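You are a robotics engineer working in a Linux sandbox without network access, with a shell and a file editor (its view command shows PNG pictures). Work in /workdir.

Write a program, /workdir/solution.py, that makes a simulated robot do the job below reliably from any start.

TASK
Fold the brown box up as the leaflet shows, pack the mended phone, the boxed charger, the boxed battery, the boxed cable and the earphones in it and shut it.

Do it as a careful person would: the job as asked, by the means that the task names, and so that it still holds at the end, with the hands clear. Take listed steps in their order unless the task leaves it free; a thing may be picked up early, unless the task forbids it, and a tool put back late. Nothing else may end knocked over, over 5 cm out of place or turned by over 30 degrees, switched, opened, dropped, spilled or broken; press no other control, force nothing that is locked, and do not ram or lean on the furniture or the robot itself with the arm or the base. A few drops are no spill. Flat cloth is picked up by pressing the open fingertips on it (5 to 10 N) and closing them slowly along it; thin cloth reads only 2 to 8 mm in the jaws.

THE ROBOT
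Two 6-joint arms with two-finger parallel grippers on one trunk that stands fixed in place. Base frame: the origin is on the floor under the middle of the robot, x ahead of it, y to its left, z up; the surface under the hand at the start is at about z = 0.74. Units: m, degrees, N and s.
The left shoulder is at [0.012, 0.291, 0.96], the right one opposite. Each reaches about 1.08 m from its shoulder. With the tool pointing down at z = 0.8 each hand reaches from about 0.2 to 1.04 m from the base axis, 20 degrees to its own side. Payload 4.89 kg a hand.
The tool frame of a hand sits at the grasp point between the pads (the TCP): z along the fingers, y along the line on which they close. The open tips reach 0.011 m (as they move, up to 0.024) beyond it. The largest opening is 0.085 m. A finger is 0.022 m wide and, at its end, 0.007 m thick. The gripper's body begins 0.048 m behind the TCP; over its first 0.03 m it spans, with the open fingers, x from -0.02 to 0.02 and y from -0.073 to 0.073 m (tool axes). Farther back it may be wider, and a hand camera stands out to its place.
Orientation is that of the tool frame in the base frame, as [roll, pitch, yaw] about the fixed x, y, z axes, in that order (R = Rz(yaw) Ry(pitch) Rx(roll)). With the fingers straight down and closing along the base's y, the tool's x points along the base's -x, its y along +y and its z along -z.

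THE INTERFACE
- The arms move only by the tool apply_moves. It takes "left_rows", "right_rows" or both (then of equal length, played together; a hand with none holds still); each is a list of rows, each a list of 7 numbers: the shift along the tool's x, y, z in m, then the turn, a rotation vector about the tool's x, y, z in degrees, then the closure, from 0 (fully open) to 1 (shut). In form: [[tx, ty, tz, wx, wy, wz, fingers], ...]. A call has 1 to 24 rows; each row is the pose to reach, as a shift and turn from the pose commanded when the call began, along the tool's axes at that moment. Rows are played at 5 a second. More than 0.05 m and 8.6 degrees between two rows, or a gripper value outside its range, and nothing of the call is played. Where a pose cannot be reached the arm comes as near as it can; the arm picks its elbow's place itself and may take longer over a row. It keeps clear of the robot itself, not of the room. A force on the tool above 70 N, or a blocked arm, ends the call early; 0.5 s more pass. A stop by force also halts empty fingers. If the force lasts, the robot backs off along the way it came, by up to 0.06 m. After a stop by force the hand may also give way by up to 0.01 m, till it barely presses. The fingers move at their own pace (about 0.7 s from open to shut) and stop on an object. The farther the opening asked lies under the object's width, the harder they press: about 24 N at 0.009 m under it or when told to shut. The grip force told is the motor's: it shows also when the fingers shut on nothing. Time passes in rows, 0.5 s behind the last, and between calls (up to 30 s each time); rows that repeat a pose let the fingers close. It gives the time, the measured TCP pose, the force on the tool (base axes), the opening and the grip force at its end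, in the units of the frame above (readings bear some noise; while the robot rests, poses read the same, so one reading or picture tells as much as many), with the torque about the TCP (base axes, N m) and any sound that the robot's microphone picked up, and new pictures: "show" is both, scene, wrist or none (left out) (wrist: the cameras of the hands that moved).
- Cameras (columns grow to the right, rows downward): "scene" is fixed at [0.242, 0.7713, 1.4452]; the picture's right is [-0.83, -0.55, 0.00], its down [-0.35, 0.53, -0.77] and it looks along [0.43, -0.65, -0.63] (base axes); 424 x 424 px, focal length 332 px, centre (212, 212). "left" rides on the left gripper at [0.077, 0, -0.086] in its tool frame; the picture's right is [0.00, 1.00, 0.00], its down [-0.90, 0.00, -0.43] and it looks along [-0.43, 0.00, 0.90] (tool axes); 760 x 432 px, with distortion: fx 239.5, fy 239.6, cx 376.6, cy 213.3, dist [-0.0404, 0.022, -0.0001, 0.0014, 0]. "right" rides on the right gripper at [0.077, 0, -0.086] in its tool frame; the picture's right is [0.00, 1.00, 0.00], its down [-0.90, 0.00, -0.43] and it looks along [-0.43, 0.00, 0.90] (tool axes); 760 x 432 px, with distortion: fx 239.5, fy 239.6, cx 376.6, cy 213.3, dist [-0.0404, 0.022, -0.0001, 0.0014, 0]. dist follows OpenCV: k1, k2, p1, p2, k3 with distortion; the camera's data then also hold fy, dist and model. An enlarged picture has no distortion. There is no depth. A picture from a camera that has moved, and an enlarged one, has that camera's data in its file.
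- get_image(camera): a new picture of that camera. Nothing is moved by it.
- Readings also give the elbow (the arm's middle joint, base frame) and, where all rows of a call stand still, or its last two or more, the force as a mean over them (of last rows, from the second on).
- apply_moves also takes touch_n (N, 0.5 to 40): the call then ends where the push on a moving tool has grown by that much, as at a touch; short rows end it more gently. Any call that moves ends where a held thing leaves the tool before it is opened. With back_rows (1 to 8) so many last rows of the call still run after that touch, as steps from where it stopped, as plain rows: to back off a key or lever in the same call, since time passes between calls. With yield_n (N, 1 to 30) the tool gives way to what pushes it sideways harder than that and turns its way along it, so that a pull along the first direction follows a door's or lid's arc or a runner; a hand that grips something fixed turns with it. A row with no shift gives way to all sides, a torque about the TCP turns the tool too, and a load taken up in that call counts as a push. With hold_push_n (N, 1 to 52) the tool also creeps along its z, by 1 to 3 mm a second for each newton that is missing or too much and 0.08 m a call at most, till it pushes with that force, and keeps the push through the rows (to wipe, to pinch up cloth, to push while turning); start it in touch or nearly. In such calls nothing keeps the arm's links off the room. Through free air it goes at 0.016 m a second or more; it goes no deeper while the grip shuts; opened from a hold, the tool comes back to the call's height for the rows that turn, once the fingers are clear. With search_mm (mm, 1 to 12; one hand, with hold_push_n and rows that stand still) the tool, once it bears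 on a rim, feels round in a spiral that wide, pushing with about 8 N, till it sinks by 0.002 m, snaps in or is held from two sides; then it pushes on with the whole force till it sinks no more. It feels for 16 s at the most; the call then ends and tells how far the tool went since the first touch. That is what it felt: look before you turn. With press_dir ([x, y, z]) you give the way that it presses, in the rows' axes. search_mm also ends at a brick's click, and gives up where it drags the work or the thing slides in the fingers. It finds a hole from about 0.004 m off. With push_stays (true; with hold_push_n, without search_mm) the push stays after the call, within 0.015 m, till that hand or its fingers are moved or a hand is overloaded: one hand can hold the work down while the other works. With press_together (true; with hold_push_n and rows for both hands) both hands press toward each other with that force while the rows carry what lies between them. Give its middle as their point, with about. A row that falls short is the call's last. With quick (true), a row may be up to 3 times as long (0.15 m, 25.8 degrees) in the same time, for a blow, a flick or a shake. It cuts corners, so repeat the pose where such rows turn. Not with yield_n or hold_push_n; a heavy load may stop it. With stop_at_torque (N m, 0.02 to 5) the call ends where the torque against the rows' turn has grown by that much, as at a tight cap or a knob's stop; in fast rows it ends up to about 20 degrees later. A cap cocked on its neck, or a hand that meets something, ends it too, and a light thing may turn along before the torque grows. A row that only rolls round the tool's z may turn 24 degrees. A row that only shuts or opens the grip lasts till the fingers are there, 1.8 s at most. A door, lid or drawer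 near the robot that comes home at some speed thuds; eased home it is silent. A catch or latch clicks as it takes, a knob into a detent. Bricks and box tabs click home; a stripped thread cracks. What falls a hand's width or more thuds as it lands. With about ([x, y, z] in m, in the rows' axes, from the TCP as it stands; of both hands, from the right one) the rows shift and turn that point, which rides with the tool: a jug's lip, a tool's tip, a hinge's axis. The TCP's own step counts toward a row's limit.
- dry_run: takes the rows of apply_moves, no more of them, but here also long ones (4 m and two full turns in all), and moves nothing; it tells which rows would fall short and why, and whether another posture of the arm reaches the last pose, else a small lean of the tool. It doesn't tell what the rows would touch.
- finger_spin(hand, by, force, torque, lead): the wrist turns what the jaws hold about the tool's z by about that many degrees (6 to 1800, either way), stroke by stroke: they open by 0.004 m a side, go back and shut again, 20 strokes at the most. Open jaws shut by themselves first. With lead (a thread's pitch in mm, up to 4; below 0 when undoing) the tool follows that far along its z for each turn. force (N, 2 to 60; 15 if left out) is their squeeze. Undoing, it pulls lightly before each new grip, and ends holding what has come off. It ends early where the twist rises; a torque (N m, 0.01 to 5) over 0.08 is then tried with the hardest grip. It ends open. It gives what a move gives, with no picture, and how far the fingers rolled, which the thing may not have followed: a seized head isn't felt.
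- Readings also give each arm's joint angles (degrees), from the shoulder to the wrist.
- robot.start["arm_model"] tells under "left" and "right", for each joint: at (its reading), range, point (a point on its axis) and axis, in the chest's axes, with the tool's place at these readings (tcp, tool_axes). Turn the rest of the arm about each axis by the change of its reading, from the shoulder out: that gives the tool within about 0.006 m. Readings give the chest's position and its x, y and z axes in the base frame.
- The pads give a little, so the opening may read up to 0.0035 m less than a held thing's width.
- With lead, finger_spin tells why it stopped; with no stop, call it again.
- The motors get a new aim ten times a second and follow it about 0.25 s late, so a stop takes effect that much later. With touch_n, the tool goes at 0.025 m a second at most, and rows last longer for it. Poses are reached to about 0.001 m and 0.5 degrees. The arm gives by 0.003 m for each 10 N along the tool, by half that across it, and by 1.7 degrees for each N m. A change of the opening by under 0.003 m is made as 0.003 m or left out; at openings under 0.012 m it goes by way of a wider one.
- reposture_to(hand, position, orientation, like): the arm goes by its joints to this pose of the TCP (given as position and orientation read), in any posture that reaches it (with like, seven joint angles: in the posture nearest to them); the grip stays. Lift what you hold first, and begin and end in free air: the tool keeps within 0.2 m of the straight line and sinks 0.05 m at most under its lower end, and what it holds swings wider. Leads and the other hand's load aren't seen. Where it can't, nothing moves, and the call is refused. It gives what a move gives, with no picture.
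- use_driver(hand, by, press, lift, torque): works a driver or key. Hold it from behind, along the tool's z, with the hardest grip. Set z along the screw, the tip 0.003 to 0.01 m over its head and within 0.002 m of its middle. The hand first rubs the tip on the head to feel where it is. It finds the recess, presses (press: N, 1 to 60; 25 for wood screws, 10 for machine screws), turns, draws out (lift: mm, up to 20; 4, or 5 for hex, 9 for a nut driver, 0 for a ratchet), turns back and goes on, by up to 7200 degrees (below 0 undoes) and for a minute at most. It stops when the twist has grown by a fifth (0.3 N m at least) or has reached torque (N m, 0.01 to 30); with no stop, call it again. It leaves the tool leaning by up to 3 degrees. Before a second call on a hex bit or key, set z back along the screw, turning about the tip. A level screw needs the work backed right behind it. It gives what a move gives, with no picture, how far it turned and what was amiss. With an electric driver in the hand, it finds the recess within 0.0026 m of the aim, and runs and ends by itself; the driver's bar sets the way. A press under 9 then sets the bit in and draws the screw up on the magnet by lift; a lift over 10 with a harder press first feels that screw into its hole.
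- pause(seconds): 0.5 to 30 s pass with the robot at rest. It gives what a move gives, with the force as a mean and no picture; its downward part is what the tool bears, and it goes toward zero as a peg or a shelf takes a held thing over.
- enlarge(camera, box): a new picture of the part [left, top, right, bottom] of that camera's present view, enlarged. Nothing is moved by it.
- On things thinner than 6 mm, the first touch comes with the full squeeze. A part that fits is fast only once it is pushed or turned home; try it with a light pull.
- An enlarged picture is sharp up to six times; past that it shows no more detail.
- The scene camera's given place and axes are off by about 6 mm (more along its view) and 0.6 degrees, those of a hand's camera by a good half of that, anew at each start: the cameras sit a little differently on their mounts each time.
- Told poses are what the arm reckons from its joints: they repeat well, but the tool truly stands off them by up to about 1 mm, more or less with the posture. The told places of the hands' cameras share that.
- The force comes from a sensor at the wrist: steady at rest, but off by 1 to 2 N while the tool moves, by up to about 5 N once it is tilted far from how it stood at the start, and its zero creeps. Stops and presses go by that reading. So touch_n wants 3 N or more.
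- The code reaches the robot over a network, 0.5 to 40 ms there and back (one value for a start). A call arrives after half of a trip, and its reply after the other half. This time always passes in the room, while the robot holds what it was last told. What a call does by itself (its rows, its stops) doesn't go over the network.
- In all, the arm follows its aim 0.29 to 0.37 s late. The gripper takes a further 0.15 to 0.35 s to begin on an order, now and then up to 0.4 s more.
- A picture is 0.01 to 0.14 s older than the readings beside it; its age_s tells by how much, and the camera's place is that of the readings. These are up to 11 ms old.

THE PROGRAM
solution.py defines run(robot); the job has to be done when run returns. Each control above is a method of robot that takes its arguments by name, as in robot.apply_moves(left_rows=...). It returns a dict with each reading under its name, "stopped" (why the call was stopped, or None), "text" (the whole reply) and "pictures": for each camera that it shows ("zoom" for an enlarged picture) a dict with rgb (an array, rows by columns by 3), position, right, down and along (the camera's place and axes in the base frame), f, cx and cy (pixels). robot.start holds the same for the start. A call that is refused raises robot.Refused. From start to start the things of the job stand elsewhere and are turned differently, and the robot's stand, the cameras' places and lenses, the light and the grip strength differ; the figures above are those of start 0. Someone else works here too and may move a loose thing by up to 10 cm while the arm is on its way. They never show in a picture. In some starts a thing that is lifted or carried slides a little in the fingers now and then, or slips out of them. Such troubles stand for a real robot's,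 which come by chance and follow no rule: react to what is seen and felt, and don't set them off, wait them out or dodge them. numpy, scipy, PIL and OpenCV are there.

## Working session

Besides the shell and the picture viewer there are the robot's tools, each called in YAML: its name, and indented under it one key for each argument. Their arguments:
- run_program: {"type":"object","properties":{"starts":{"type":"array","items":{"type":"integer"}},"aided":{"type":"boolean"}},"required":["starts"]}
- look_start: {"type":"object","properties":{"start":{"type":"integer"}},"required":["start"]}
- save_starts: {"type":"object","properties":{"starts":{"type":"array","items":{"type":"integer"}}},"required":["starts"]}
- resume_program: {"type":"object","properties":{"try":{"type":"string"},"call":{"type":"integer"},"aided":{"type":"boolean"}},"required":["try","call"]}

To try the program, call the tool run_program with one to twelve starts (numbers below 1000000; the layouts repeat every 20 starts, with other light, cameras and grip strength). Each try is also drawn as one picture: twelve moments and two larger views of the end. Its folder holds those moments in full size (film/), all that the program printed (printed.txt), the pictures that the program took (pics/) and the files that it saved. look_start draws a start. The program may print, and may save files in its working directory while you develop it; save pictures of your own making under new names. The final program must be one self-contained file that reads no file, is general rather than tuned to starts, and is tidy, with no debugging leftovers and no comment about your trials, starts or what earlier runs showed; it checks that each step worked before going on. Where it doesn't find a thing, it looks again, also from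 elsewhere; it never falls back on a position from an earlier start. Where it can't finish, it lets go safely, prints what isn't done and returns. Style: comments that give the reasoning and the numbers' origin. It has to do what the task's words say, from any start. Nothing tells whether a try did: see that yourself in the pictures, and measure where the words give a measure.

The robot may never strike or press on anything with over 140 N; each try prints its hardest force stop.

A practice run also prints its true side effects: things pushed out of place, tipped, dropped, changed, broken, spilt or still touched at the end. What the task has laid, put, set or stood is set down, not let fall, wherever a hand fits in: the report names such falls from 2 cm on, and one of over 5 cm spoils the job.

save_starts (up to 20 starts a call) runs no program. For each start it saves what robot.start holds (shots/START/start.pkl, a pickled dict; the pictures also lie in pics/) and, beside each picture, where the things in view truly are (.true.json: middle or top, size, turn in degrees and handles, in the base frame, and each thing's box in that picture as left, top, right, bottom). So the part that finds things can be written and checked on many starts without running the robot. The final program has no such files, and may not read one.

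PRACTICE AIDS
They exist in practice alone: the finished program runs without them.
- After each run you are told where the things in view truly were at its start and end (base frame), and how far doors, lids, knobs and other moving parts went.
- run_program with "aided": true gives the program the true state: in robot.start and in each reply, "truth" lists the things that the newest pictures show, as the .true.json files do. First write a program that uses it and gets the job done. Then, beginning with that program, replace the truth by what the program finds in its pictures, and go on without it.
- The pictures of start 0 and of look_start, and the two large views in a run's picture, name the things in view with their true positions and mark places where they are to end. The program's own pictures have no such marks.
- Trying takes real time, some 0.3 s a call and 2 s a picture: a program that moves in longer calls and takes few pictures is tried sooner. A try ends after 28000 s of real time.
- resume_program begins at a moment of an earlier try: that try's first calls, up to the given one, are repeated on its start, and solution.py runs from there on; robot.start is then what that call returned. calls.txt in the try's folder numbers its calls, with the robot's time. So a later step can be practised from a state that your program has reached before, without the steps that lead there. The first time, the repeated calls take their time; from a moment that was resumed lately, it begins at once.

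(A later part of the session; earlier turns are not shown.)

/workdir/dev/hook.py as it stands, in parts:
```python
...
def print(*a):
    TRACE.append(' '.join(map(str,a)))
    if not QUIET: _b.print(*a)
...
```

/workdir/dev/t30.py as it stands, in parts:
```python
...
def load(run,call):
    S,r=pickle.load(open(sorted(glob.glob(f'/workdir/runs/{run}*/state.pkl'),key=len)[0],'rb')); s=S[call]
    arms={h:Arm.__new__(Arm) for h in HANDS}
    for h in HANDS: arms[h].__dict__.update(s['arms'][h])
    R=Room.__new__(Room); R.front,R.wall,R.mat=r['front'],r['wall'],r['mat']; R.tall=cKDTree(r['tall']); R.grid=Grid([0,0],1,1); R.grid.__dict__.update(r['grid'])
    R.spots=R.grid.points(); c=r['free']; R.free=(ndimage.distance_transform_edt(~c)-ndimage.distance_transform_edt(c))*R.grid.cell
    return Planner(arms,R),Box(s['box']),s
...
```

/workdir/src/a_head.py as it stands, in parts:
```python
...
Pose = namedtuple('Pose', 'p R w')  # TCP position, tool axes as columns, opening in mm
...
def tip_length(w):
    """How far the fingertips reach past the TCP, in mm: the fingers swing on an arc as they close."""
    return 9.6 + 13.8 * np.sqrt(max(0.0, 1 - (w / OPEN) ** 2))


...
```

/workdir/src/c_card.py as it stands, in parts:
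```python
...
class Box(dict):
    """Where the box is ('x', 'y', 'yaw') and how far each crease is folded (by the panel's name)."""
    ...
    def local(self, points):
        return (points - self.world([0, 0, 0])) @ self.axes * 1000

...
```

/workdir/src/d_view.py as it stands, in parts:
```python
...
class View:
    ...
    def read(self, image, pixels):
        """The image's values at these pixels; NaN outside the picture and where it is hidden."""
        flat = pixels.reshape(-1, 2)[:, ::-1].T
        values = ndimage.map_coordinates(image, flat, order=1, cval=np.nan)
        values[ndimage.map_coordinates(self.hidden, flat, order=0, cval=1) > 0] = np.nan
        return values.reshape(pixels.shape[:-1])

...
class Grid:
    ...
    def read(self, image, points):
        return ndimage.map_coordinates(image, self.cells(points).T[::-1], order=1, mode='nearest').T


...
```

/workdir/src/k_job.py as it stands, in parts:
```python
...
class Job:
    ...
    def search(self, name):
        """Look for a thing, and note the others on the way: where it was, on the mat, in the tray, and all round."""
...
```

```bash
cd /workdir && cat > dev/t38.py <<'P'
# t38.py RUN first last hand : measured tips in the box frame
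exec(open('dev/core.py').read())
import re
run,a,b,h=sys.argv[1],int(sys.argv[2]),int(sys.argv[3]),sys.argv[4]
S,_=pickle.load(open(f'runs/{run}/state.pkl','rb')); L=pickle.load(open(f'runs/{run}/log.pkl','rb'))
C=pickle.load(open(f'runs/{run}/calls.pkl','rb'))
for n,t,goal,o,r,m,text in C:
    if a<=n<=b and h in goal:
        box=Box([e for e in L if e['t']>=t][0]['box']); q=Pose(*m[h]); g=Pose(*goal[h]); tip=lambda q,w:box.local(q.p+q.R[:,2]*tip_length(w)/1000)
        F=np.array(eval(re.search(h+r'_ft_force: (\[.*?\])',text).group(1)))@box.axes
        print(n,f'{t:.0f}','cmd',tip(g,q.w).round(1),f'w{g.w:.0f}','is',tip(q,q.w).round(1),f'w{q.w:.1f}','F',F.round(0),' '.join(k[:5] for k in o),(r or '')[:0],'CLICK'*text.count('click'))
P
python3 dev/t38.py 077_start18 171 198 right; python3 dev/t38.py 077_start14 160 186 right
```

```text
171 461 cmd [-61.1  -0.   34.3] w46 is [-61.   -0.6  36.6] w47.2 F [-2.  0.  5.]   
172 462 cmd [-63.   -0.   28.8] w45 is [-62.1  -0.7  32. ] w46.8 F [1. 0. 6.]   
173 464 cmd [-67.3   0.   20.3] w42 is [-65.6  -0.6  24.1] w43.9 F [-0.  0.  7.]   
174 466 cmd [-72.5   0.   13.3] w35 is [-71.2  -0.5  17.5] w35.3 F [-1.  0.  7.]   
175 467 cmd [-75.5  -0.   11.2] w9 is [-74.6  -0.6  16.6] w28.1 F [-5. -1. 13.]   
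176 469 cmd [-78.   -0.   10.1] w9 is [-77.3  -0.5  16.7] w20.5 F [-6. -0. 14.]   
177 471 cmd [-80.6   0.    9.2] w9 is [-80.1  -0.6  16.3] w13.3 F [-7. -1. 17.]   
178 473 cmd [-82.   -0.    8.5] w9 is [-79.7  -0.5  13.9] w11.5 F [3. 1. 8.]   
179 474 cmd [-81.8  -0.    8.2] w9 is [-79.4  -0.6  13.1] w11.2 F [2. 1. 6.]   
180 476 cmd [-81.6  -0.    8.2] w9 is [-79.4  -0.6  12. ] w10.8 F [4. 1. 6.]   
181 477 cmd [-81.2   0.    8.1] w9 is [-79.3  -0.6  11.5] w10.4 F [ 2. -0.  5.]   
182 478 cmd [-78.   0.  12.] w30 is [-77.8  -0.4  12.1] w29.9 F [-1. -1. -0.]   
183 480 cmd [-78.   0.  72.] w30 is [-78.4  -0.3  72.5] w29.9 F [-0.  0. -0.]   
184 481 cmd [-78.   0.  62.] w0 is [-78.4  -0.7  62.3] w0.0 F [-0.  0. -0.]   
185 483 cmd [-78.   0.  42.] w0 is [-78.1   0.2  50.7] w0.0 F [-0.  0. -0.] touch  
186 485 cmd [-78.1   0.2  50.7] w0 is [-77.7  -0.2  49.3] w0.0 F [-5. -2. 23.] hold_ push_ press  
187 486 cmd [-78.   0.  82.] w0 is [-79.1  -0.7  77.8] w0.0 F [-0.  0. -0.]   
188 488 cmd [-78.  30.  62.] w0 is [-78.  30.  62.] w0.0 F [-1. -0. -0.]   
189 490 cmd [-78.  30.  42.] w0 is [-78.   30.5  50.4] w0.0 F [-1. -0.  0.] touch  
190 492 cmd [-78.   30.5  50.4] w0 is [-77.1  30.1  49.4] w0.0 F [-7. -3. 37.] hold_ push_ press  
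191 494 cmd [-78.  30.  82.] w0 is [-80.5  29.7  75.4] w0.0 F [-1.  0. -0.]   
192 495 cmd [-78. -30.  62.] w0 is [-78.2 -30.2  61.8] w0.0 F [-0.  0. -0.]   
193 497 cmd [-78. -30.  42.] w0 is [-78.1 -30.4  50.3] w0.0 F [-1.  0. -0.] touch  
194 500 cmd [-78.1 -30.4  50.3] w0 is [-77.2 -30.3  49.5] w0.0 F [-8. -3. 36.] hold_ push_ press  
195 501 cmd [-78. -30.  82.] w0 is [-80.4 -30.2  75.4] w0.0 F [-1.  1. -1.]   
196 504 cmd [-64.6 -74.6 152.3] w85 is [-64.4 -73.6 152.2] w85.0 F [-1. -1. -0.]   
198 506 cmd [-12.5 -17.1 189.1] w85 is [-12.  -17.7 189.3] w85.0 F [-1.  1.  0.]   
160 423 cmd [-155.2   -0.    81.9] w50 is [-156.6    0.5   82.8] w50.4 F [-0.  0.  0.]   
162 432 cmd [-61.5  -0.   33. ] w46 is [-61.5   0.8  34.8] w47.2 F [-0. -1.  4.]   
163 433 cmd [-63.   -0.   28.9] w45 is [-61.9   0.6  31.3] w47.6 F [ 1. -0.  5.]   
164 435 cmd [-67.3   0.   20.2] w42 is [-65.6   0.6  25.4] w42.8 F [-0. -1.  4.]   
165 436 cmd [-67.3   0.   20.3] w42 is [-66.3   0.5  21.6] w43.6 F [2. 2. 7.]   
166 438 cmd [-72.5  -0.   13.3] w35 is [-70.9  -0.4  13.9] w36.4 F [ 2. -1.  1.]   
167 440 cmd [-72.5  -0.   13.2] w35 is [-72.4  -0.3  13.8] w34.8 F [ 2. -2.  2.]   
168 441 cmd [-75.9  -0.   10.7] w9 is [-80.5   0.   15.3] w16.4 F [-15.  -1.  17.]   
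169 444 cmd [-82.3  -0.    9. ] w9 is [-80.   -0.2  13.1] w13.2 F [ 4. -2. 12.]   
170 446 cmd [-82.   -0.    8.4] w9 is [-79.4  -0.   11.9] w11.2 F [ 7. -0.  8.]   CLICKCLICK
171 447 cmd [-81.7  -0.    8.2] w9 is [-79.3   0.3  11.3] w10.0 F [8. 0. 7.]   
172 449 cmd [-78.  -0.  12.] w30 is [-78.5  -0.1  12.1] w30.0 F [-0.  1. -0.]   
173 450 cmd [-78.  -0.  72.] w30 is [-78.4  -0.2  71.6] w30.0 F [-0.  0. -0.]   
174 451 cmd [-78.  -0.  62.] w0 is [-78.4   0.3  62. ] w0.0 F [-0.  0.  0.]   
175 453 cmd [-78.  -0.  42.] w0 is [-78.8   0.4  49.6] w0.0 F [-0.  0.  1.] touch  
176 456 cmd [-78.8   0.4  49.6] w0 is [-77.4   0.4  47.9] w0.0 F [-3. -0. 24.] hold_ push_ press  
177 457 cmd [-78.  -0.  82.] w0 is [-79.4  -0.6  81.2] w0.0 F [-1.  0. -0.]   
178 459 cmd [-70.8 -73.1 152.3] w85 is [-70.1 -72.7 152.6] w85.0 F [-0.  0. -1.]   
180 461 cmd [  5.7 -27.  182.6] w85 is [  5.3 -26.1 182.4] w85.0 F [ 0. -0.  0.]   
182 468 cmd [-203.7 -324.1  290.4] w85 is [-203.  -324.1  290.6] w85.0 F [-0.  1.  0.]   
185 478 cmd [192. -70.  75.] w0 is [192.3 -68.5  74.6] w0.0 F [-1.  0. -0.]   
186 481 cmd [192. -70.  14.] w0 is [192.5 -69.   14.4] w0.0 F [-0.  1. -0.] touch  
```

```bash
cd /workdir && grep -A4 "#175 inner" runs/077_start1/trace.txt | cut -c1-150; python3 dev/t38.py 077_start1 186 200 left | cut -c1-110; echo; python3 dev/t38.py 077_start5 148 166 right| cut -c1-110; echo;  python3 dev/t38.py 077_start11 180 194 left| cut -c1-110
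```

```text
468 #175 inner wall by left score 27 v2 skew 0.00 pin (35, 40) 38
   stop 480.7 stopped in row 11 (left hand): the held thing left the tool; the comma
inner wall: the left hand was stopped: stopped in row 11 (left hand): the held thing left the tool; the commanded pose is now the measured one
486   after l err=[3.7, 0.3],0.4 fw=49/52 wt=55/51 iw=-0/1 rbe=90/83
   pinF29 d5
186 495 cmd [-148.4  -20.   113.5] w50 is [-148.4  -20.1  112.8] w50.6 F [1. 0. 0.]   
187 495 cmd [-148.4  -20.    83.5] w50 is [-148.2  -19.9   83.6] w50.6 F [ 1. -0.  0.]   
189 503 cmd [-62.7 -20.   37. ] w50 is [-62.  -20.1  37.9] w50.9 F [-0.  0.  3.]   
190 505 cmd [-63.  -20.   28.6] w45 is [-64.6 -20.2  32.5] w45.1 F [-5.  2.  9.]   
191 506 cmd [-67.3 -20.   20.1] w42 is [-68.7 -20.2  23.8] w41.9 F [-4. -1.  9.]   
192 508 cmd [-72.5 -20.   13.3] w35 is [-73.8 -20.6  18.1] w36.5 F [-4.  0. 10.]   
193 510 cmd [-75.  -20.   10.8] w9 is [-81.3 -21.   18.8] w19.2 F [-20.  -0.  17.]   
194 512 cmd [-82.5 -20.    9.5] w9 is [-83.2 -21.2  17.8] w13.4 F [-3.  1. 19.]   
195 514 cmd [-82.  -20.    8.5] w9 is [-82.1 -21.3  13.3] w11.2 F [-0.  0. 11.]   CLICKCLICK
196 516 cmd [-81.7 -20.    8.4] w9 is [-80.9 -20.    8.3] w18.9 F [ 1. -0.  0.]   
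197 517 cmd [-81.7 -20.    8.2] w9 is [-81.3 -19.9   8.3] w9.6 F [-1. -0.  0.]   
198 518 cmd [-78. -20.  12.] w30 is [-78.  -20.2  11.6] w30.4 F [ 1. -0. -0.]   
199 519 cmd [-78. -20.  72.] w30 is [-78.2 -20.   72.4] w30.4 F [ 1. -0. -0.]   
200 521 cmd [-78. -20.  62.] w0 is [-77.8 -19.9  62.3] w0.0 F [ 1. -0.  0.]   

149 416 cmd [-157.8   -0.   111.3] w50 is [-156.7   -0.4  110.3] w50.5 F [ 1. -0.  1.]   
150 417 cmd [-157.8   -0.    81.3] w50 is [-157.4   -0.4   80.7] w50.5 F [ 1. -0.  0.]   
152 426 cmd [-61.    0.   34.9] w46 is [-60.8  -0.6  36. ] w48.4 F [-4.  0.  7.]   
153 427 cmd [-63.  -0.  29.] w45 is [-61.8  -0.6  30.9] w48.4 F [-1. -1.  9.]   
154 430 cmd [-67.3   0.   20.4] w42 is [-66.1  -0.6  21.8] w44.7 F [-1. -1.  7.]   
155 432 cmd [-72.5   0.   13.3] w35 is [-71.7  -0.3  15.5] w36.0 F [0. 0. 7.]   
156 434 cmd [-75.1   0.   11.4] w9 is [-74.2  -0.4  14.4] w30.4 F [-5. -1. 12.]   
157 436 cmd [-76.7  -0.   10.6] w9 is [-73.8  -0.4  13.9] w30.4 F [ 2.  1. 10.]   
158 438 cmd [-75.6  -0.   10. ] w9 is [-73.7  -0.6  13.4] w28.7 F [-0. -0. 11.]   
159 440 cmd [-75.3   0.    9.4] w9 is [-73.3  -0.6  12.9] w27.3 F [-0.  0.  9.]   
160 441 cmd [-74.8  -0.    8.9] w9 is [-72.8  -0.4  12.5] w25.5 F [-0.  1. 10.]   
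161 443 cmd [-74.5   0.    8.3] w9 is [-73.   -0.3  12. ] w23.5 F [-1.  0. 11.]   
162 446 cmd [-74.9   0.    8.1] w9 is [-73.9  -0.4  11.9] w21.5 F [-1. -0. 11.]   
163 447 cmd [-75.9   0.    8.2] w9 is [-74.2  -0.4  11.9] w20.9 F [ 0. -0. 11.]   
164 449 cmd [-78.   0.  12.] w33 is [-77.1  -0.4  11.8] w33.6 F [ 3. -1.  2.]   
165 450 cmd [-78.  -0.  72.] w33 is [-77.7  -0.6  70.8] w33.1 F [1. 0. 0.]   
166 451 cmd [-78.   -0.   82.7] w33 is [-77.9  -0.4  81.7] w33.1 F [ 1. -0.  0.]   

180 486 cmd [-157.4    0.    81.2] w50 is [-157.9   -0.4   81.7] w50.4 F [1. 0. 0.]   
182 494 cmd [-63.2  -0.   35. ] w50 is [-63.4  -0.4  36.9] w52.0 F [ 1. -1.  5.]   
183 496 cmd [-63.    0.   28.9] w45 is [-61.8  -0.2  32.6] w47.6 F [ 3. -1.  7.]   
184 498 cmd [-67.3   0.   20.4] w42 is [-64.8  -0.2  25.1] w44.4 F [1. 0. 4.]   
185 499 cmd [-67.3  -0.   20.4] w42 is [-65.6  -0.1  22. ] w45.2 F [4. 0. 6.]   
186 501 cmd [-72.5   0.   13.3] w35 is [-71.7   0.4  14.3] w35.6 F [3. 1. 4.]   
187 502 cmd [-75.3  -0.   11.4] w9 is [-73.7   0.3  13.7] w30.8 F [1. 1. 7.]   
188 504 cmd [-76.6  -0.   10.5] w9 is [-75.2   0.3  13. ] w27.2 F [ 1.  2. 10.]   
189 506 cmd [-77.2  -0.    9.5] w9 is [-77.7   0.3  12.9] w19.2 F [-4.  2. 10.]   
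190 507 cmd [-80.   -0.    8.9] w9 is [-78.    0.4  12.3] w16.4 F [5. 2. 8.]   
191 509 cmd [-80.2   0.    8.5] w9 is [-77.8   0.3  11.7] w14.4 F [6. 2. 8.]   
192 511 cmd [-80.   -0.    8.2] w9 is [-77.9   0.3  11.3] w12.4 F [6. 2. 8.]   
193 512 cmd [-80.4   0.    8.1] w9 is [-78.    0.3  11.1] w12.0 F [6. 1. 9.]   
194 514 cmd [-80.6  -0.    8.1] w9 is [-78.    0.3  11.1] w11.6 F [6. 1. 9.]   
```

```bash
cd /workdir && python3 dev/t38.py 077_start5 178 196 right| cut -c1-110; ls runs/077_start5/pics | head -50 | tr '\n' ' '; grep -n "inner wall" runs/077_start*/trace.txt | grep " by " | cut -c1-60 | grep -v start5
```

```text
178 480 cmd [  9.5 -42.6 154.3] w85 is [  9.8 -44.  152.7] w84.7 F [ 1.  0. -0.]   
180 486 cmd [-114.9   -0.   107. ] w50 is [-115.2   -1.8  105.9] w49.9 F [1. 1. 0.]   
181 487 cmd [-114.9   -0.    77. ] w50 is [-115.8   -1.4   76.4] w49.9 F [ 0. -0.  1.]   
182 492 cmd [-67.9   0.   20. ] w41 is [-69.4  -1.1  37.3] w49.6 F [-10.  -1.  45.]   
183 494 cmd [-72.2   0.   15.1] w35 is [-79.3  -1.   25.9] w53.6 F [-23.  -2.  34.]   
184 496 cmd [-65.7   0.   15.2] w9 is [-73.1  -1.   23.6] w64.1 F [-23.  -3.  30.]   
185 498 cmd [-59.2  -0.   16. ] w9 is [-66.5  -1.3  22.9] w74.8 F [-23.  -3.  26.]   
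186 500 cmd [-52.2  -0.   19.7] w9 is [-59.8  -1.3  26.1] w85.0 F [-23.  -3.  25.]   
187 502 cmd [-46.8  -0.   12.5] w9 is [-57.6  -1.3  24.9] w85.0 F [-34.  -4.  40.]   
188 504 cmd [-45.5  -0.   11. ] w9 is [-57.1  -1.5  25.7] w85.0 F [-38.  -4.  44.]   
189 506 cmd [-44.4  -0.    9.5] w9 is [-57.   -1.5  26.3] w85.0 F [-39.  -4.  48.]   
190 507 cmd [-43.8  -0.    8.7] w9 is [-57.3  -1.5  25.9] w85.0 F [-43.  -5.  50.]   
191 509 cmd [-43.8  -0.    8.7] w9 is [-54.3  -1.6  21.3] w85.0 F [-35.  -5.  38.]   
192 511 cmd [-44.   -0.   81.7] w9 is [-43.9  -1.3  80.3] w8.7 F [ 1.  0. -0.]   
193 513 cmd [-62.9  29.8 169.1] w85 is [-62.9  28.  167.9] w85.0 F [ 1. -0. -0.]   
196 520 cmd [ 46.  -19.9 163.7] w85 is [ 45.9 -21.1 162. ] w85.0 F [ 1. -0.  1.]   
000_left.json 000_left.png 000_right.json 000_right.png 000_scene.json 000_scene.png 004_left.json 004_left.png 007_left.json 007_left.png 011_left.json 011_left.png 014_left.json 014_left.png 017_left.json 017_left.png 019_left.json 019_left.png 023_left.json 023_left.png 027_right.json 027_right.png 030_right.json 030_right.png 034_right.json 034_right.png 037_right.json 037_right.png 040_scene.json 040_scene.png 049_left.json 049_left.png 067_left.json 067_left.png 069_left.json 069_left.png 081_right.json 081_right.png 098_right.json 098_right.png 100_right.json 100_right.png 121_right.json 121_right.png 123_right.json 123_right.png 134_left.json 134_left.png 153_left.json 153_left.png runs/077_start1/trace.txt:30:468 #175 inner wall by left sco
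runs/077_start1/trace.txt:35:486 #184 inner wall by left sco
runs/077_start1/trace.txt:39:534 #207 inner wall by left sco
runs/077_start11/trace.txt:26:445 #167 inner wall by left sc
runs/077_start14/trace.txt:24:392 #148 inner wall by right s
runs/077_start17/trace.txt:25:403 #154 inner wall by left sc
runs/077_start18/trace.txt:27:448 #167 inner wall by right s
runs/077_start2/trace.txt:25:400 #149 inner wall by left sco
runs/077_start2/trace.txt:43:453 #185 inner wall by right sc
runs/077_start3/trace.txt:26:404 #157 inner wall by right sc
runs/077_start7/trace.txt:26:483 #167 inner wall by left sco
runs/077_start9/trace.txt:24:385 #146 inner wall by right sc
```

```bash
cd /workdir && wc -l src/*.py && cat src/h_steps.py
```

```text
    69 src/a_head.py
    82 src/b_arm.py
   132 src/c_card.py
   247 src/d_view.py
   153 src/e_room.py
   155 src/f_things.py
   134 src/g_rig.py
   432 src/h_steps.py
   324 src/i_plan.py
   499 src/k_job.py
    13 src/z_run.py
  2240 total
# ---------------------------------------------------------------------------------------------- the leaflet's steps
#
# The creases spring back to about 0.6 of the angle that they were held at for some seconds, so every panel is
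# bent well past its place. The blank weighs little and slides at a newton or two, so while one hand works, the
# other pins it to the bench with a fingertip.

IN_TRAY = [(u, v) for u in (-35, 0, 35, 58) for v in (-70, -40, 40, 70)]
ON_LID = [(u, v) for u in (160, 192, 212, 232) for v in (-70, -40, 40, 70)]


class Step:
    """One move of the leaflet, laid out in the box's frame so that either hand can make it."""
    spots = IN_TRAY        # where the other hand may pin the box
    eye, focus = (0, 0, 270), (0, 0, 0)   # from where and at which point the result is looked at
    variants = ()          # ways to hold the tool for it
    creases = ()           # the creases that it works on
    result = {}            # the crease angles to expect afterwards
    passing = ()           # those on the way there
    mishaps = ()           # and those of a step left half done

    def keys(self, box, variant):
        """Poses that span the room that the working hand needs; the first is where it begins."""
        raise NotImplementedError

    def supported(self, box, variant, room):
        return True

    def askew(self, variant, spot):
        """The slope by which the working hand's push misses a pin; the box turns about a pin that it misses."""
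        return 0.0

    def do(self, job, hand, variant):
        raise NotImplementedError

    def done(self, box):
        raise NotImplementedError


class Fold(Step):
    """Raise a flat panel by its cut edge and bend it over.

    No finger gets under card that lies on the bench. The rubber pad of an open finger is pressed against the
    edge instead, and lifts it by friction. The crease keeps about 19 degrees of that, enough for the pad to come
    in again lower down and push the panel over from behind.
    """
    first_rest = 19.0

    def __init__(self, panel, length, places, preload, peak, seconds, rest, least, spots, also=()):
        self.name, self.panel, self.length, self.lever = panel, panel, length, length
        self.preload, self.peak, self.seconds, self.least, self.spots = preload, peak, seconds, least, spots
        self.out = PANELS[panel].out
        self.variants = [(np.array([*place, 0.0]), lean(self.out, 3) @ upright(flip * self.out))
                         for place in places for flip in (1, -1)]
        if spots is ON_LID:
            self.eye, self.focus = (170, 0, 270), (200, 0, 0)
        self.creases, self.result = [panel, *also], {panel: rest, **dict(also)}
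        self.passing = [{panel: angle} for angle in (90, (90 + peak) / 2, peak)]
        self.high = 0.62 * length   # the pad's tip stays this low, so that the panel's edge stays on the pad

    def pad(self, box, variant, d, z):
        """The outer finger's pad tip, d mm out from the crease and z mm over the bench."""
        crease, R = variant
        return box.pose(crease + self.out * d + Z * z, R, OPEN, pad=self.out)

    def finish(self):
        """Where the pad goes on from upright, and its way back, as (d, z)."""
        L = self.length
        if self.peak > 150:
            return [(-0.44 * L, self.high), (-0.73 * L, 0.86 * self.high), (-0.78 * L, 0.2 * L)], [
                (-0.67 * L, 0.67 * L), (28, 0.7 * L), (28, 75)]
        a = np.radians(self.peak)
        return [((self.high - 1.5) / np.tan(a) + 1.5 / np.sin(a), self.high)], [(28, 0.7 * L), (28, 75)]

    def keys(self, box, variant):
        L, (over, back) = self.length, self.finish()
        return [self.pad(box, variant, d, z)
                for d, z in [(L + 9, 75), (L + 9, 1), (L / 3, self.high), *over[::-2][::-1], back[0]]]

    def supported(self, box, variant, room):
        """The bench has to be under the crease, and under the finger where it comes down beside the edge."""
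        return room.depth(box.world([variant[0], variant[0] + self.out * (self.length + 10)])).min() > 0.015

    def askew(self, variant, spot):
        way = variant[0] + self.out * self.length - [*spot, 0]
        return max(abs(np.cross(self.out, way)[2]) - 11, 0) / (way @ self.out)   # the pad is 22 mm wide

    def lift(self, job, hand, variant):
        rig, box, L = job.rig, job.box, self.length
        out = box.axes @ self.out
        rig.move(hand, self.pad(box, variant, L + 6, 12))
        if not rig.touch(hand, self.pad(box, variant, L + 6, -6)):
            raise Failed(f'found no bench beside the {self.panel}')
        free = rig.force(hand)
        for rows in (11, 5, 5):
            rig.push(hand, -out, self.preload, rows)
            if (rig.force(hand) - free) @ out > 0.75 * self.preload:
                break
        if abs((rig.measured(hand).p - self.pad(box, variant, L - 3, 0).p) @ out) > 0.008:
            raise Failed(f'the edge of the {self.panel} was not where it was seen')
        # Hands and fingers give by 0.35 mm/N, so a circle that much inside the edge's own keeps the preload.
        start, radius = rig.at[hand], self.lever - 0.35 * self.preload
        arc = [start._replace(p=start.p + (Z * (radius * np.sin(a) + 1.5 * (1 - np.cos(a)))
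                                           - out * (radius * (1 - np.cos(a)) + 1.5 * np.sin(a))) / 1000)
               for a in np.radians(np.linspace(0, 48, 21)[1:])]
        rig.move(hand, *arc, rest=2)
        held = np.linalg.norm(rig.force(hand) - free)
        print('   lifted', round(held, 1))
        rig.move(hand, self.pad(box, variant, L + 9, 0.7 * self.lever), step=0.008, rest=1)
        if held < 5:
            raise Failed(f'the edge of the {self.panel} slipped off the pad')

    def bend(self, job, hand, variant):
        rig, box, L = job.rig, job.box, self.length
        angle, shift = box[self.panel], 0.0
        if angle < 9:
            self.lift(job, hand, variant)
            angle = self.first_rest
        low = max(3.5, min(L * np.sin(np.radians(angle)) - 14, self.high - 8))
        rig.move(hand, self.pad(box, variant, L + 9, low), rest=2)
        free = rig.force(hand)
        if angle < 25:
            # A panel this flat is stiff against a level push, so a touch tells just where its edge is.
            if not rig.touch(hand, self.pad(box, variant, L - 16, low)):
                job.box = box.but({self.panel: 0.0})
                raise Failed(f'the {self.panel} did not come up')
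            edge = self.pad(box, variant, L * np.cos(np.radians(angle)) + 0.4, low)
            shift = np.clip(1000 * (rig.measured(hand).p - edge.p) @ box.axes @ self.out, -7, 2)
            print('   shift', round(1000 * (rig.measured(hand).p - edge.p) @ box.axes @ self.out, 1))
        way = []
        for a in np.radians(np.arange(min(angle, 80), 81, 6)):
            z = low + L * (np.sin(a) - np.sin(np.radians(angle))) - 3 * np.sin(a)
            way.append((L * np.cos(a) + 1.5 * np.sin(a) - 1.5, np.clip(z, low, self.high)))
        over, back = self.finish()
        # A crease bent that far pushes back with 3 to 16 N, and a side with twice that while its ears buckle out.
        if rig.play({hand: [self.pad(box, variant, d + shift, z) for d, z in way + over]}, 0.008, 1, touch_n=40):
            raise Failed(f'the {self.panel} caught on something')
        rig.wait(self.seconds)
        held = np.linalg.norm(rig.force(hand) - free)
        print('   held', round(held, 1))
        rig.move(hand, *[self.pad(box, variant, d + shift, z) for d, z in back], step=0.012)
        if held < 2:
            raise Failed(f'the {self.panel} slipped off the finger')

    def do(self, job, hand, variant):
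        self.bend(job, hand, variant)
        job.box = job.box.but(self.result)

    def done(self, box):
        return self.least <= box[self.panel] < self.result[self.panel] + 20


class Ears(Step):
    """Sweep a side's two ears in with a shut fingertip, then set the side upright again."""

    def __init__(self, side):
        self.name, self.side = named(side, 'ears'), side
        self.ears = {named(side, 'front ear'): -1, named(side, 'back ear'): 1}
        self.variants = [upright(jaws) for jaws in (X, -X, Y, -Y)]
        self.result = {named(side, 'side'): 89.0, **dict.fromkeys(self.ears, 86.0)}
        self.creases = list(self.result)
        self.passing = [dict.fromkeys(self.ears, angle) for angle in (115, 148)]

    def behind(self, box, R, end, angle, z):
        """The fingertip (22 by 14 mm) against the back of an ear; near its crease at last, to fit in the corner."""
        a = np.radians(angle)
        along = np.array([end * np.cos(a), -self.side * np.sin(a), 0])
        back = np.array([end * np.sin(a), self.side * np.cos(a), 0])
        return box.pose([end * 78.2, self.side * 111.5, z] + along * np.interp(angle, [30, 110], [44, 28])
                        + back * (1.5 + 11 * abs(back @ R[:, 0]) + 7 * abs(back @ R[:, 1])), R)

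    def keys(self, box, R):
        return [self.behind(box, R, end, angle, z) for end in (-1, 1)
                for angle, z in ((-60, 70), (-60, 8), (30, 8), (148, 8))]

    def do(self, job, hand, R):
        rig, box = job.rig, job.box
        for ear, end in self.ears.items():
            if box[ear] < 75:
                first = max(min(box[ear], 40) - 24, -70)
                rig.move(hand, self.behind(box, R, end, first, 70), self.behind(box, R, end, first, 52))
                if rig.touch(hand, self.behind(box, R, end, first, 8), 5, 0.005):
                    raise Failed(f'the finger came down on the {ear}')
                # The finger climbs as it goes, which lifts the ear's corner over the crease and the slot.
                sweep = [self.behind(box, R, end, angle, np.interp(angle, [35, 110], [8, 14]))
                         for angle in np.linspace(first, 148, 17)[1:]]
                if rig.play({hand: sweep}, rest=2, touch_n=8):
                    raise Failed(f'the {ear} caught on something')
                rig.wait(6)
                rig.move(hand, *[self.behind(box, R, end, angle, 14) for angle in np.linspace(148, 60, 6)[1:]],
                         self.behind(box, R, end, 60, 70))
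                job.box = job.box.but({ear: self.result[ear]})
        # The ears' lower edges stop the side on the base just past upright.
        thick = 11 * abs(R[1, 0]) + 7 * abs(R[1, 1])
        above, beside, against = (box.pose([0, self.side * (v + thick), z], R) for v, z in ((129, 70), (129, 25), (108, 25)))
        rig.move(hand, above, beside)
        rig.touch(hand, against)
        rig.move(hand, beside, above)

    def done(self, box):
        return all(box[ear] >= 75 for ear in self.ears)


class FrontWall(Fold):
    """Raise the front wall against the ears. Let go, it leans out again with its upper part upright."""
    first_rest = 13.0

    def __init__(self):
        super().__init__('front wall', 96, [(-81.5, v) for v in (0, -20, 20)], 16, 170, 5, 52.0, 40, IN_TRAY,
                         also={'wall top': 41.0, 'inner wall': 2.0})
        # Under the preload it is the two creases of the wall top that give, so the edge is lifted about them.
        self.high, self.lever = 82, 50
        self.passing = [dict(zip(self.creases, (85, angle, 14))) for angle in (35, 55, 75, 95)]

    def finish(self):
        """The wall stops upright against the sides; going on over it creases the wall top."""
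        return ([(-8, 85), (-16, 85), (-22, 82), (-28, 76), (-32, 68), (-36, 58), (-36, 48)],
                [(-30, 100), (70, 105)])


class Roll(Step):
    """Roll the wall top and the inner wall over the ears, and press the tabs into their slots.

    Rubber does not slide on card, so the inner fingertip stays on one spot of the inner wall and goes where the
    creases take that spot. The outer finger comes down outside the front wall and backs it.
    """
    name, focus = 'inner wall', (-50, 0, 20)
    creases = ['front wall', 'wall top', 'inner wall']
    variants = [(v, upright(flip * X)) for v in (0, -20, 20) for flip in (1, -1)]
    result = {**dict.fromkeys(creases, 90.0), **{named(s, part): 90.0 for s in (1, -1) for part in ('side', 'front ear')}}
    passing = [{'front wall': 90, 'wall top': top, 'inner wall': inner}
               for top, inner in ((52, 5), (74, 10), (96, 15), (96, 50))]
    mishaps = [dict(zip(creases, (47.0, 55.0, 40.0)))]

    def finger(self, box, variant, angles, off=0):
        """The inner fingertip, which is 7 mm thick, off mm from a spot near the inner wall's edge."""
        v, R = variant
        bend, shift = box.but(dict(zip(self.creases, angles))).frames()['inner wall']
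        down, slope = np.interp(sum(angles), [195, 240], [38, 41]), np.interp(sum(angles), [195, 240], [0, 12])
        spot = bend @ [-133.3 - down, v, -off] + shift - X * np.interp(bend[0, 2], [-0.15, 0.15], [0, 7])
        w = spot[0] + 83 + 35 * np.tan(np.radians(slope)) if sum(angles) > 200 and angles[0] > 85 else 50.0
        return box.pose(spot, lean(X, slope) @ R, w, pad=X)

    @staticmethod
    def astride(box, variant, w, slope):
        """The jaws, w mm apart, told to shut to the finished wall's 9 mm and bearing 3 mm on the inner wall."""
        v, R = variant
        return box.pose([w - 86 - 35 * np.tan(np.radians(slope)), v, 8], lean(X, slope) @ R, w, pad=X)._replace(w=9.0)

    def keys(self, box, variant):
        first = self.finger(box, variant, [box[name] for name in self.creases], 16)
        return [raised(first, 0.03), first, self.astride(box, variant, 35, 12), self.astride(box, variant, 10, 0)]

    def tuck(self, rig, hand, box, variant):
        first = np.array([box[name] for name in self.creases])
        up = np.array([90, min(first[1] + 11, 96), first[2] + 2])
        level = np.array([90, 96, first[2] + 10])
        rig.move(hand, self.finger(box, variant, first, 16))
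        rig.move(hand, *[self.finger(box, variant, angles) for angles in
                         [first, *np.linspace(first, up, 7)[1:], *np.linspace(up, level, 7)[1:]]], step=0.005, rest=1)
        for angle in (25, 42, 58):
            if angle > level[2] or angle == 58:
                rig.squeeze(hand, self.finger(box, variant, (90, 96, angle)), step=0.003, rest=2)
        # Here the tabs meet the base, and wedge unless the inner wall rises as they slide on to their slots.
        # With the hand leaning inward, the closing finger rises too and takes the wall along.
        for slope in (12, 10, 8, 6, 4, 2, 1, 1):
            rig.squeeze(hand, self.astride(box, variant, rig.width(hand), np.clip(rig.width(hand) - 9, 1, slope)),
                        step=0.002, rest=3)
            if rig.width(hand) < 10.5:
                break
        w = rig.width(hand)
        rig.squeeze(hand, box.pose([-78, variant[0], 12], variant[1], max(30, w + 12)), rest=3)
        rig.move(hand, raised(rig.at[hand], 0.06))
        if w > 13:
            raise Failed('the tabs stuck short of their slots')

    def do(self, job, hand, variant):
        rig, box = job.rig, job.box
        rig.sounds = ''
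        self.tuck(rig, hand, box, variant)
        job.box = box.but(self.result)
        for v, newtons in ((variant[0], 23), (30, 38), (-30, 38)):
            over = box.pose([-78, v, 62], variant[1])
            rig.squeeze(hand, over, rest=3)
            if not rig.touch(hand, raised(over, -0.02), 5, 0.003):
                raise Failed('the wall top was not under the finger')
            rig.push(hand, -Z, newtons, 9)
            rig.move(hand, raised(over, 0.02), rest=1)
            if rig.sounds.count('click') >= 2:
                break

    def done(self, box):
        return box['front wall'] > 83 and box['wall top'] + box['inner wall'] > 160


def on_lid(back_wall, lid, along, inward):
    """A point `along` mm out from the lid's crease and `inward` mm off its middle plane, at these crease angles."""
    a = np.radians([back_wall, back_wall + lid, back_wall + lid + 90])
    return [81.5, 0, CARD / 2] + np.array([np.cos(a), 0 * a, np.sin(a)]) @ [45.3, along, inward]


class BackWall(Step):
    """Stand the back wall up, by a wing. It sinks back half way, which leaves the tray open for packing.

    The lid's crease is broken in with the same hold. While fresh it is so stiff that the box, which no hand is
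    free to pin during the shutting, would slide away rather than let the lid bend.
    """
    name, eye, focus = 'back wall', (0, 0, 320), (60, 0, 30)
    variants = [(side, flip) for side in (-1, 1) for flip in (1, -1)]
    creases, result = ['back wall', 'lid'], {'back wall': 44.0, 'lid': 13.0}
    stood, creased, freed = (90, 3), (55, 38), (48, 16)   # the two creases' angles on the way
    passing = [{'back wall': wall, 'lid': lid} for wall, lid in (stood, creased)]

    def pinch(self, box, variant, angles, w=0, back=0):
        """The jaws on the wing; the tool pitches with the lid but lags it, to keep the hand high over the tray."""
        side, flip = variant
        slope = np.clip(90 - box[named(side, 'wing')], -10, 28)
        R = turn(Y, -sum(angles)) @ lean(side * Y, slope) @ turn(Y, 5 + 20 * sum(angles) / 90) @ upright(flip * Y)
        a = np.radians(slope)
        point = on_lid(*angles, 70, 34 * np.cos(a)) + side * Y * (107 + 34 * np.sin(a)) - R[:, 2] * back
        return Pose(box.world(point), box.axes @ R, w)

    def keys(self, box, variant):
        first = box['back wall'], box['lid']
        return [self.pinch(box, variant, *key) for key in (
            (first, 32, 70), (first, 32), ((45, 3),), (self.stood,), (self.creased,), (self.freed, 32, 70))]

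    def do(self, job, hand, variant):
        rig, box = job.rig, job.box
        first = box['back wall'], box['lid']
        rig.move(hand, self.pinch(box, variant, first, 32, 40))
        if rig.touch(hand, self.pinch(box, variant, first, 32), 5, 0.005):
            raise Failed('the fingers met the wing on their way round it')
        rig.grip(hand, 0)
        if rig.width(hand) < 0.8:
            raise Failed('the fingers missed the wing')
        # The lid leads by 3 degrees, so that at first it is the back wall's crease that gives and not the lid's.
        for a, b, count, seconds in (((first[0], max(first[1], 3)), self.stood, 16, 12),
                                     (self.stood, self.creased, 10, 2), (self.creased, self.freed, 6, 0.5)):
            rig.move(hand, *[self.pinch(box, variant, angles) for angles in np.linspace(a, b, count)[1:]])
            rig.wait(seconds)
        rig.grip(hand, 32)
        rig.move(hand, self.pinch(box, variant, self.freed, 32, 70))
        job.box = box.but(self.result)

    def done(self, box):
        return box['back wall'] > 32 and box['lid'] > 5


class Shut(Step):
    """Both hands press the wings in and carry the lid over by them; then a fingertip presses it home.

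    The box has no catch. The wings, which were bent only so far that they still spring outward, hold the lid
    down by rubbing on the sides; for that very reason both have to be held in until they are inside.
    """
    name, spots, focus = 'lid', None, (0, 0, 40)
    variants = [(side, one, two) for side in (1, -1) for one in (1, -1) for two in (1, -1)]
    creases = ['back wall', 'lid', 'left wing', 'right wing']
    result = {'back wall': 90.0, 'lid': 90.5, 'flap': 92.0,
              **{named(s, part): 90.0 for s in (1, -1) for part in ('wing', 'back ear')}}
    mishaps = [{**result, 'lid': 64.0}]

    @staticmethod
    def both(box, variant, back_wall, lid, v, up=0):
        """The rear corner of each hand's outer pad on its wing, v mm from the box's middle, hands leaning out."""
        side, *flips = variant
        return {hand: box.pose(on_lid(back_wall, lid, 118, 14) + [-11, s * v, up],
                               lean(s * Y, 40) @ upright(flip * Y), OPEN, pad=s * Y)
                for hand, s, flip in zip(HANDS, (side, -side), flips)}

    def keys(self, box, variant):
        first = box['back wall'], box['lid']
        return [self.both(box, variant, *key) for key in (
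            (*first, 145, 80), (*first, 145), (*first, 104), (90, 42, 104), (90, 72, 104), (90, 72, 150, 60))]

    def carry(self, job, variant):
        """Both creases bend at once. That way the hands' push goes down the back wall, and the box stays put."""
        rig, box = job.rig, job.box
        first, upright_wall = (box['back wall'], box['lid']), (90, max(42, box['lid']))
        way = [*np.linspace(first, upright_wall, 17), *np.linspace(upright_wall, (90, 72), 9)[1:]]

        def go(keys, step, **options):
            poses = [self.both(box, variant, *key) for key in keys]
            stopped = rig.play({hand: [pair[hand] for pair in poses] for hand in HANDS}, step, **options)
            if stopped:
                raise Failed(f'the lid could not be carried over: {stopped}')

        go([(*first, 145, 30)], 0.04)
        go([(*first, 145)], 0.005, touch_n=5, rest=2)
        free = rig.force('left') - rig.force('right')
        go([(*first, 104)], 0.005, rest=2)
        here = first
        try:
            # Each wing pushes back with 5 N or more.
            if abs((rig.force('left') - rig.force('right') - free) @ box.axes @ Y) < 5:
                raise Failed('the pads missed the wings')
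            for leg in (way[1:9], way[9:15]):
                go([(*angles, 104) for angles in leg], 0.01, rest=2)
                here = leg[-1]
                seen, share = job.locate([rig.view(camera) for camera in (*HANDS, 'scene')],
                                         box.but({**dict(zip(self.creases, (*here, 95, 95)))}))
                if share > 0.5 and moved(seen, box) > 0.025:
                    raise Failed('the box slides along with the hands')
            go([(*angles, 104) for angles in way[15:]], 0.01, rest=2)
            here = way[-1]
            job.box = box.but(self.mishaps[0])
        finally:
            go([(*here, 125)], 0.005, rest=1)
            go([(*here, 150, 60)], 0.04)

    @staticmethod
    def press(box, R, lid):
        return box.pose(on_lid(90, lid, 125, -CARD / 2), R)

    def done(self, box):
        return box['lid'] > 87 and box['back wall'] > 85 and min(box['left wing'], box['right wing']) > 60


def leaflet():
    """The steps up to packing, stage by stage; within a stage the order is free.

    Edge preloads are about the least at which the pad does not slip: more for a shorter lever.
    """
    # The sides must rest a little short of upright, or their ears scrape over the base and catch in its slots.
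    sides = [Fold(named(s, 'side'), 45, [(u, s * 111.5) for u in (0, -35, 35)], 13, 170, 2.3, 88.0, 84, IN_TRAY,
                  also={named(s, 'front ear'): -39.0, named(s, 'back ear'): -39.0}) for s in (-1, 1)]
    wings = [Fold(named(s, 'wing'), 35, [(u, s * 107) for u in (212, 192, 232)], 14, 112, 7, 58.0, 48, ON_LID)
             for s in (-1, 1)]
    # The flap must rest 7 degrees past square, or it lands on the front wall instead of passing inside it.
    flap = Fold('flap', 36.7, [(280.3, v) for v in (0, -25, 25, -55, 55)], 16, 170, 14, 101.0, 98.5, ON_LID)
    return [sides, [Ears(1), Ears(-1)], [FrontWall()], [Roll()], wings + [flap], [BackWall()]]
```

```bash
cd /workdir && cat src/g_rig.py
```

```text
# ---------------------------------------------------------------------------------------------- moving

class Rig:
    """The robot's two hands, driven by poses in the base frame."""

    def __init__(self, robot):
        self.robot, self.readings = robot, dict(robot.start)
        self.arms = {hand: Arm(robot.start, hand) for hand in HANDS}
        self.mounts = {camera: np.zeros(6) for camera in HANDS + ('scene',)}
        self.at = {hand: self.measured(hand) for hand in HANDS}   # the poses last commanded
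        self.adrift = set()    # hands whose command has crept in a push, by an amount that is not told
        self.sounds = ''

    def note(self, reply):
        self.readings.update(reply)
        self.sounds += str(reply.get('heard') or '')
        return reply

    def measured(self, hand):
        R = Rotation.from_euler('xyz', self.readings[hand + '_orientation'], degrees=True).as_matrix()
        return Pose(np.array(self.readings[hand + '_position']), R, min(self.width(hand), OPEN))

    def width(self, hand):
        return 1000 * self.readings[hand + '_grip_width']

    def force(self, hand):
        return np.array(self.readings[hand + '_ft_force'])

    def balls(self, hand):
        return self.arms[hand].hull([self.at[hand]])[0][0]

    def view(self, camera, picture=None):
        if picture is None:
            picture = self.note(self.robot.get_image(camera=camera))['pictures'][camera]
        view = View(picture, camera, self.mounts)
        for hand in HANDS:
            shown = Arm.LINKS if hand == camera else slice(None)
            view.hide(self.balls(hand)[shown], Arm.RADII[shown])
        return view

    def wait(self, seconds):
        self.note(self.robot.pause(seconds=seconds))

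    def play(self, paths, step=0.04, rest=0, **options):
        """Take each hand through its poses, by at most step (m) a row, then stand for rest rows.

        Returns why the robot stopped early, or None.
        """
        rows = {hand: [self.at[hand]] for hand in paths}
        for goals in zip(*paths.values()):
            legs = [(rows[hand][-1], goal) for hand, goal in zip(paths, goals)]
            count = int(np.ceil(max(max(np.linalg.norm(b.p - a.p) / step, angle_between(a.R, b.R) / 8, 1)
                                    for a, b in legs) - 1e-6))
            for hand, (a, b) in zip(paths, legs):
                spin = Rotation.from_matrix(a.R.T @ b.R).as_rotvec()
                rows[hand] += [Pose(a.p + (b.p - a.p) * k, a.R @ cv2.Rodrigues(spin * k)[0], b.w)
                               for k in np.arange(1, count + 1) / count]
        rows = {hand: poses[1:] + poses[-1:] * rest for hand, poses in rows.items()}
        for first in range(0, len(next(iter(rows.values()))), 24):
            batch = {hand: poses[first:first + 24] for hand, poses in rows.items()}
            try:
                stopped = self.note(self.robot.apply_moves(
                    **{hand + '_rows': [self.row(hand, pose) for pose in poses] for hand, poses in batch.items()},
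                    **options))['stopped']
            except self.robot.Refused as refusal:
                raise Failed(f'a move was refused: {refusal}')
            if not stopped and 'hold_push_n' not in options and any(self.short(hand, batch[hand][-1]) for hand in batch):
                self.wait(0.5)   # after fast rows the arm may only be late
            for hand, poses in batch.items():
                goal, now, force = poses[-1], self.measured(hand), self.force(hand)
                if 'hold_push_n' in options:
                    # The command lies deeper than the tool by the arm's give: 0.3 mm/N along it, 0.2 across.
                    goal = goal._replace(p=now.p - now.R @ ([2e-4, 2e-4, 3e-4] * (force @ now.R)))
                    self.adrift.add(hand)
                elif stopped or (hand in self.adrift and rest and np.linalg.norm(force) < 4):
                    goal = now._replace(w=goal.w)
                    self.adrift.discard(hand)
                elif self.short(hand, goal):
                    goal, stopped = now._replace(w=goal.w), 'the arm fell short of its pose'
                self.at[hand] = goal
            if stopped:
                return stopped
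        return None

    def short(self, hand, pose):
        """Whether the hand stands farther from a pose than the force on it accounts for."""
        off = np.linalg.norm(self.measured(hand).p - pose.p)
        return hand not in self.adrift and off > 0.006 + 0.0004 * np.linalg.norm(self.force(hand))

    def row(self, hand, pose):
        p, R, _ = self.at[hand]
        spin = np.degrees(Rotation.from_matrix(R.T @ pose.R).as_rotvec())
        return [float(value) for value in (*((pose.p - p) @ R), *spin, 1 - pose.w / OPEN)]

    def move(self, hand, *poses, **options):
        """A move that nothing is expected to stop."""
        stopped = self.play({hand: poses}, **options)
        if stopped:
            raise Failed(f'the {hand} hand was stopped: {stopped}')

    def touch(self, hand, pose, newtons=3, step=0.002):
        """Go slowly toward a pose; tells whether something was touched on the way."""
        return self.play({hand: [pose]}, step, touch_n=newtons) is not None

    def push(self, hand, way, newtons, rows=6):
        """Creep along a direction of the base frame until the tool pushes that hard, and keep pushing."""
        self.play({hand: [self.at[hand]]}, rest=rows, hold_push_n=newtons, push_stays=True,
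                  press_dir=[float(value) for value in way @ self.at[hand].R])

    def squeeze(self, hand, pose, **options):
        """A move with card between the jaws. Card that gives way reads as lost, so such a stop is gone past."""
        for _ in range(4):
            stopped = self.play({hand: [pose]}, **options)
            if not stopped:
                return
            if 'held thing' not in stopped:
                raise Failed(f'the {hand} hand was stopped: {stopped}')

    def grip(self, hand, w):
        self.squeeze(hand, self.at[hand]._replace(w=w), rest=3)


def aimed(eye, target, side):
    """The open hand with its camera at eye, on the given level side of the tool, looking at the target.

    The target shows 12 degrees above the middle of the picture, clear of the fingers.
    """
    sight = unit(target - eye)
    y = unit(np.cross(sight, side))
    z = turn(y, 13) @ sight
    R = np.array([np.cross(y, z), y, z]).T
    return Pose(eye - R @ CAMERA, R, OPEN)
```

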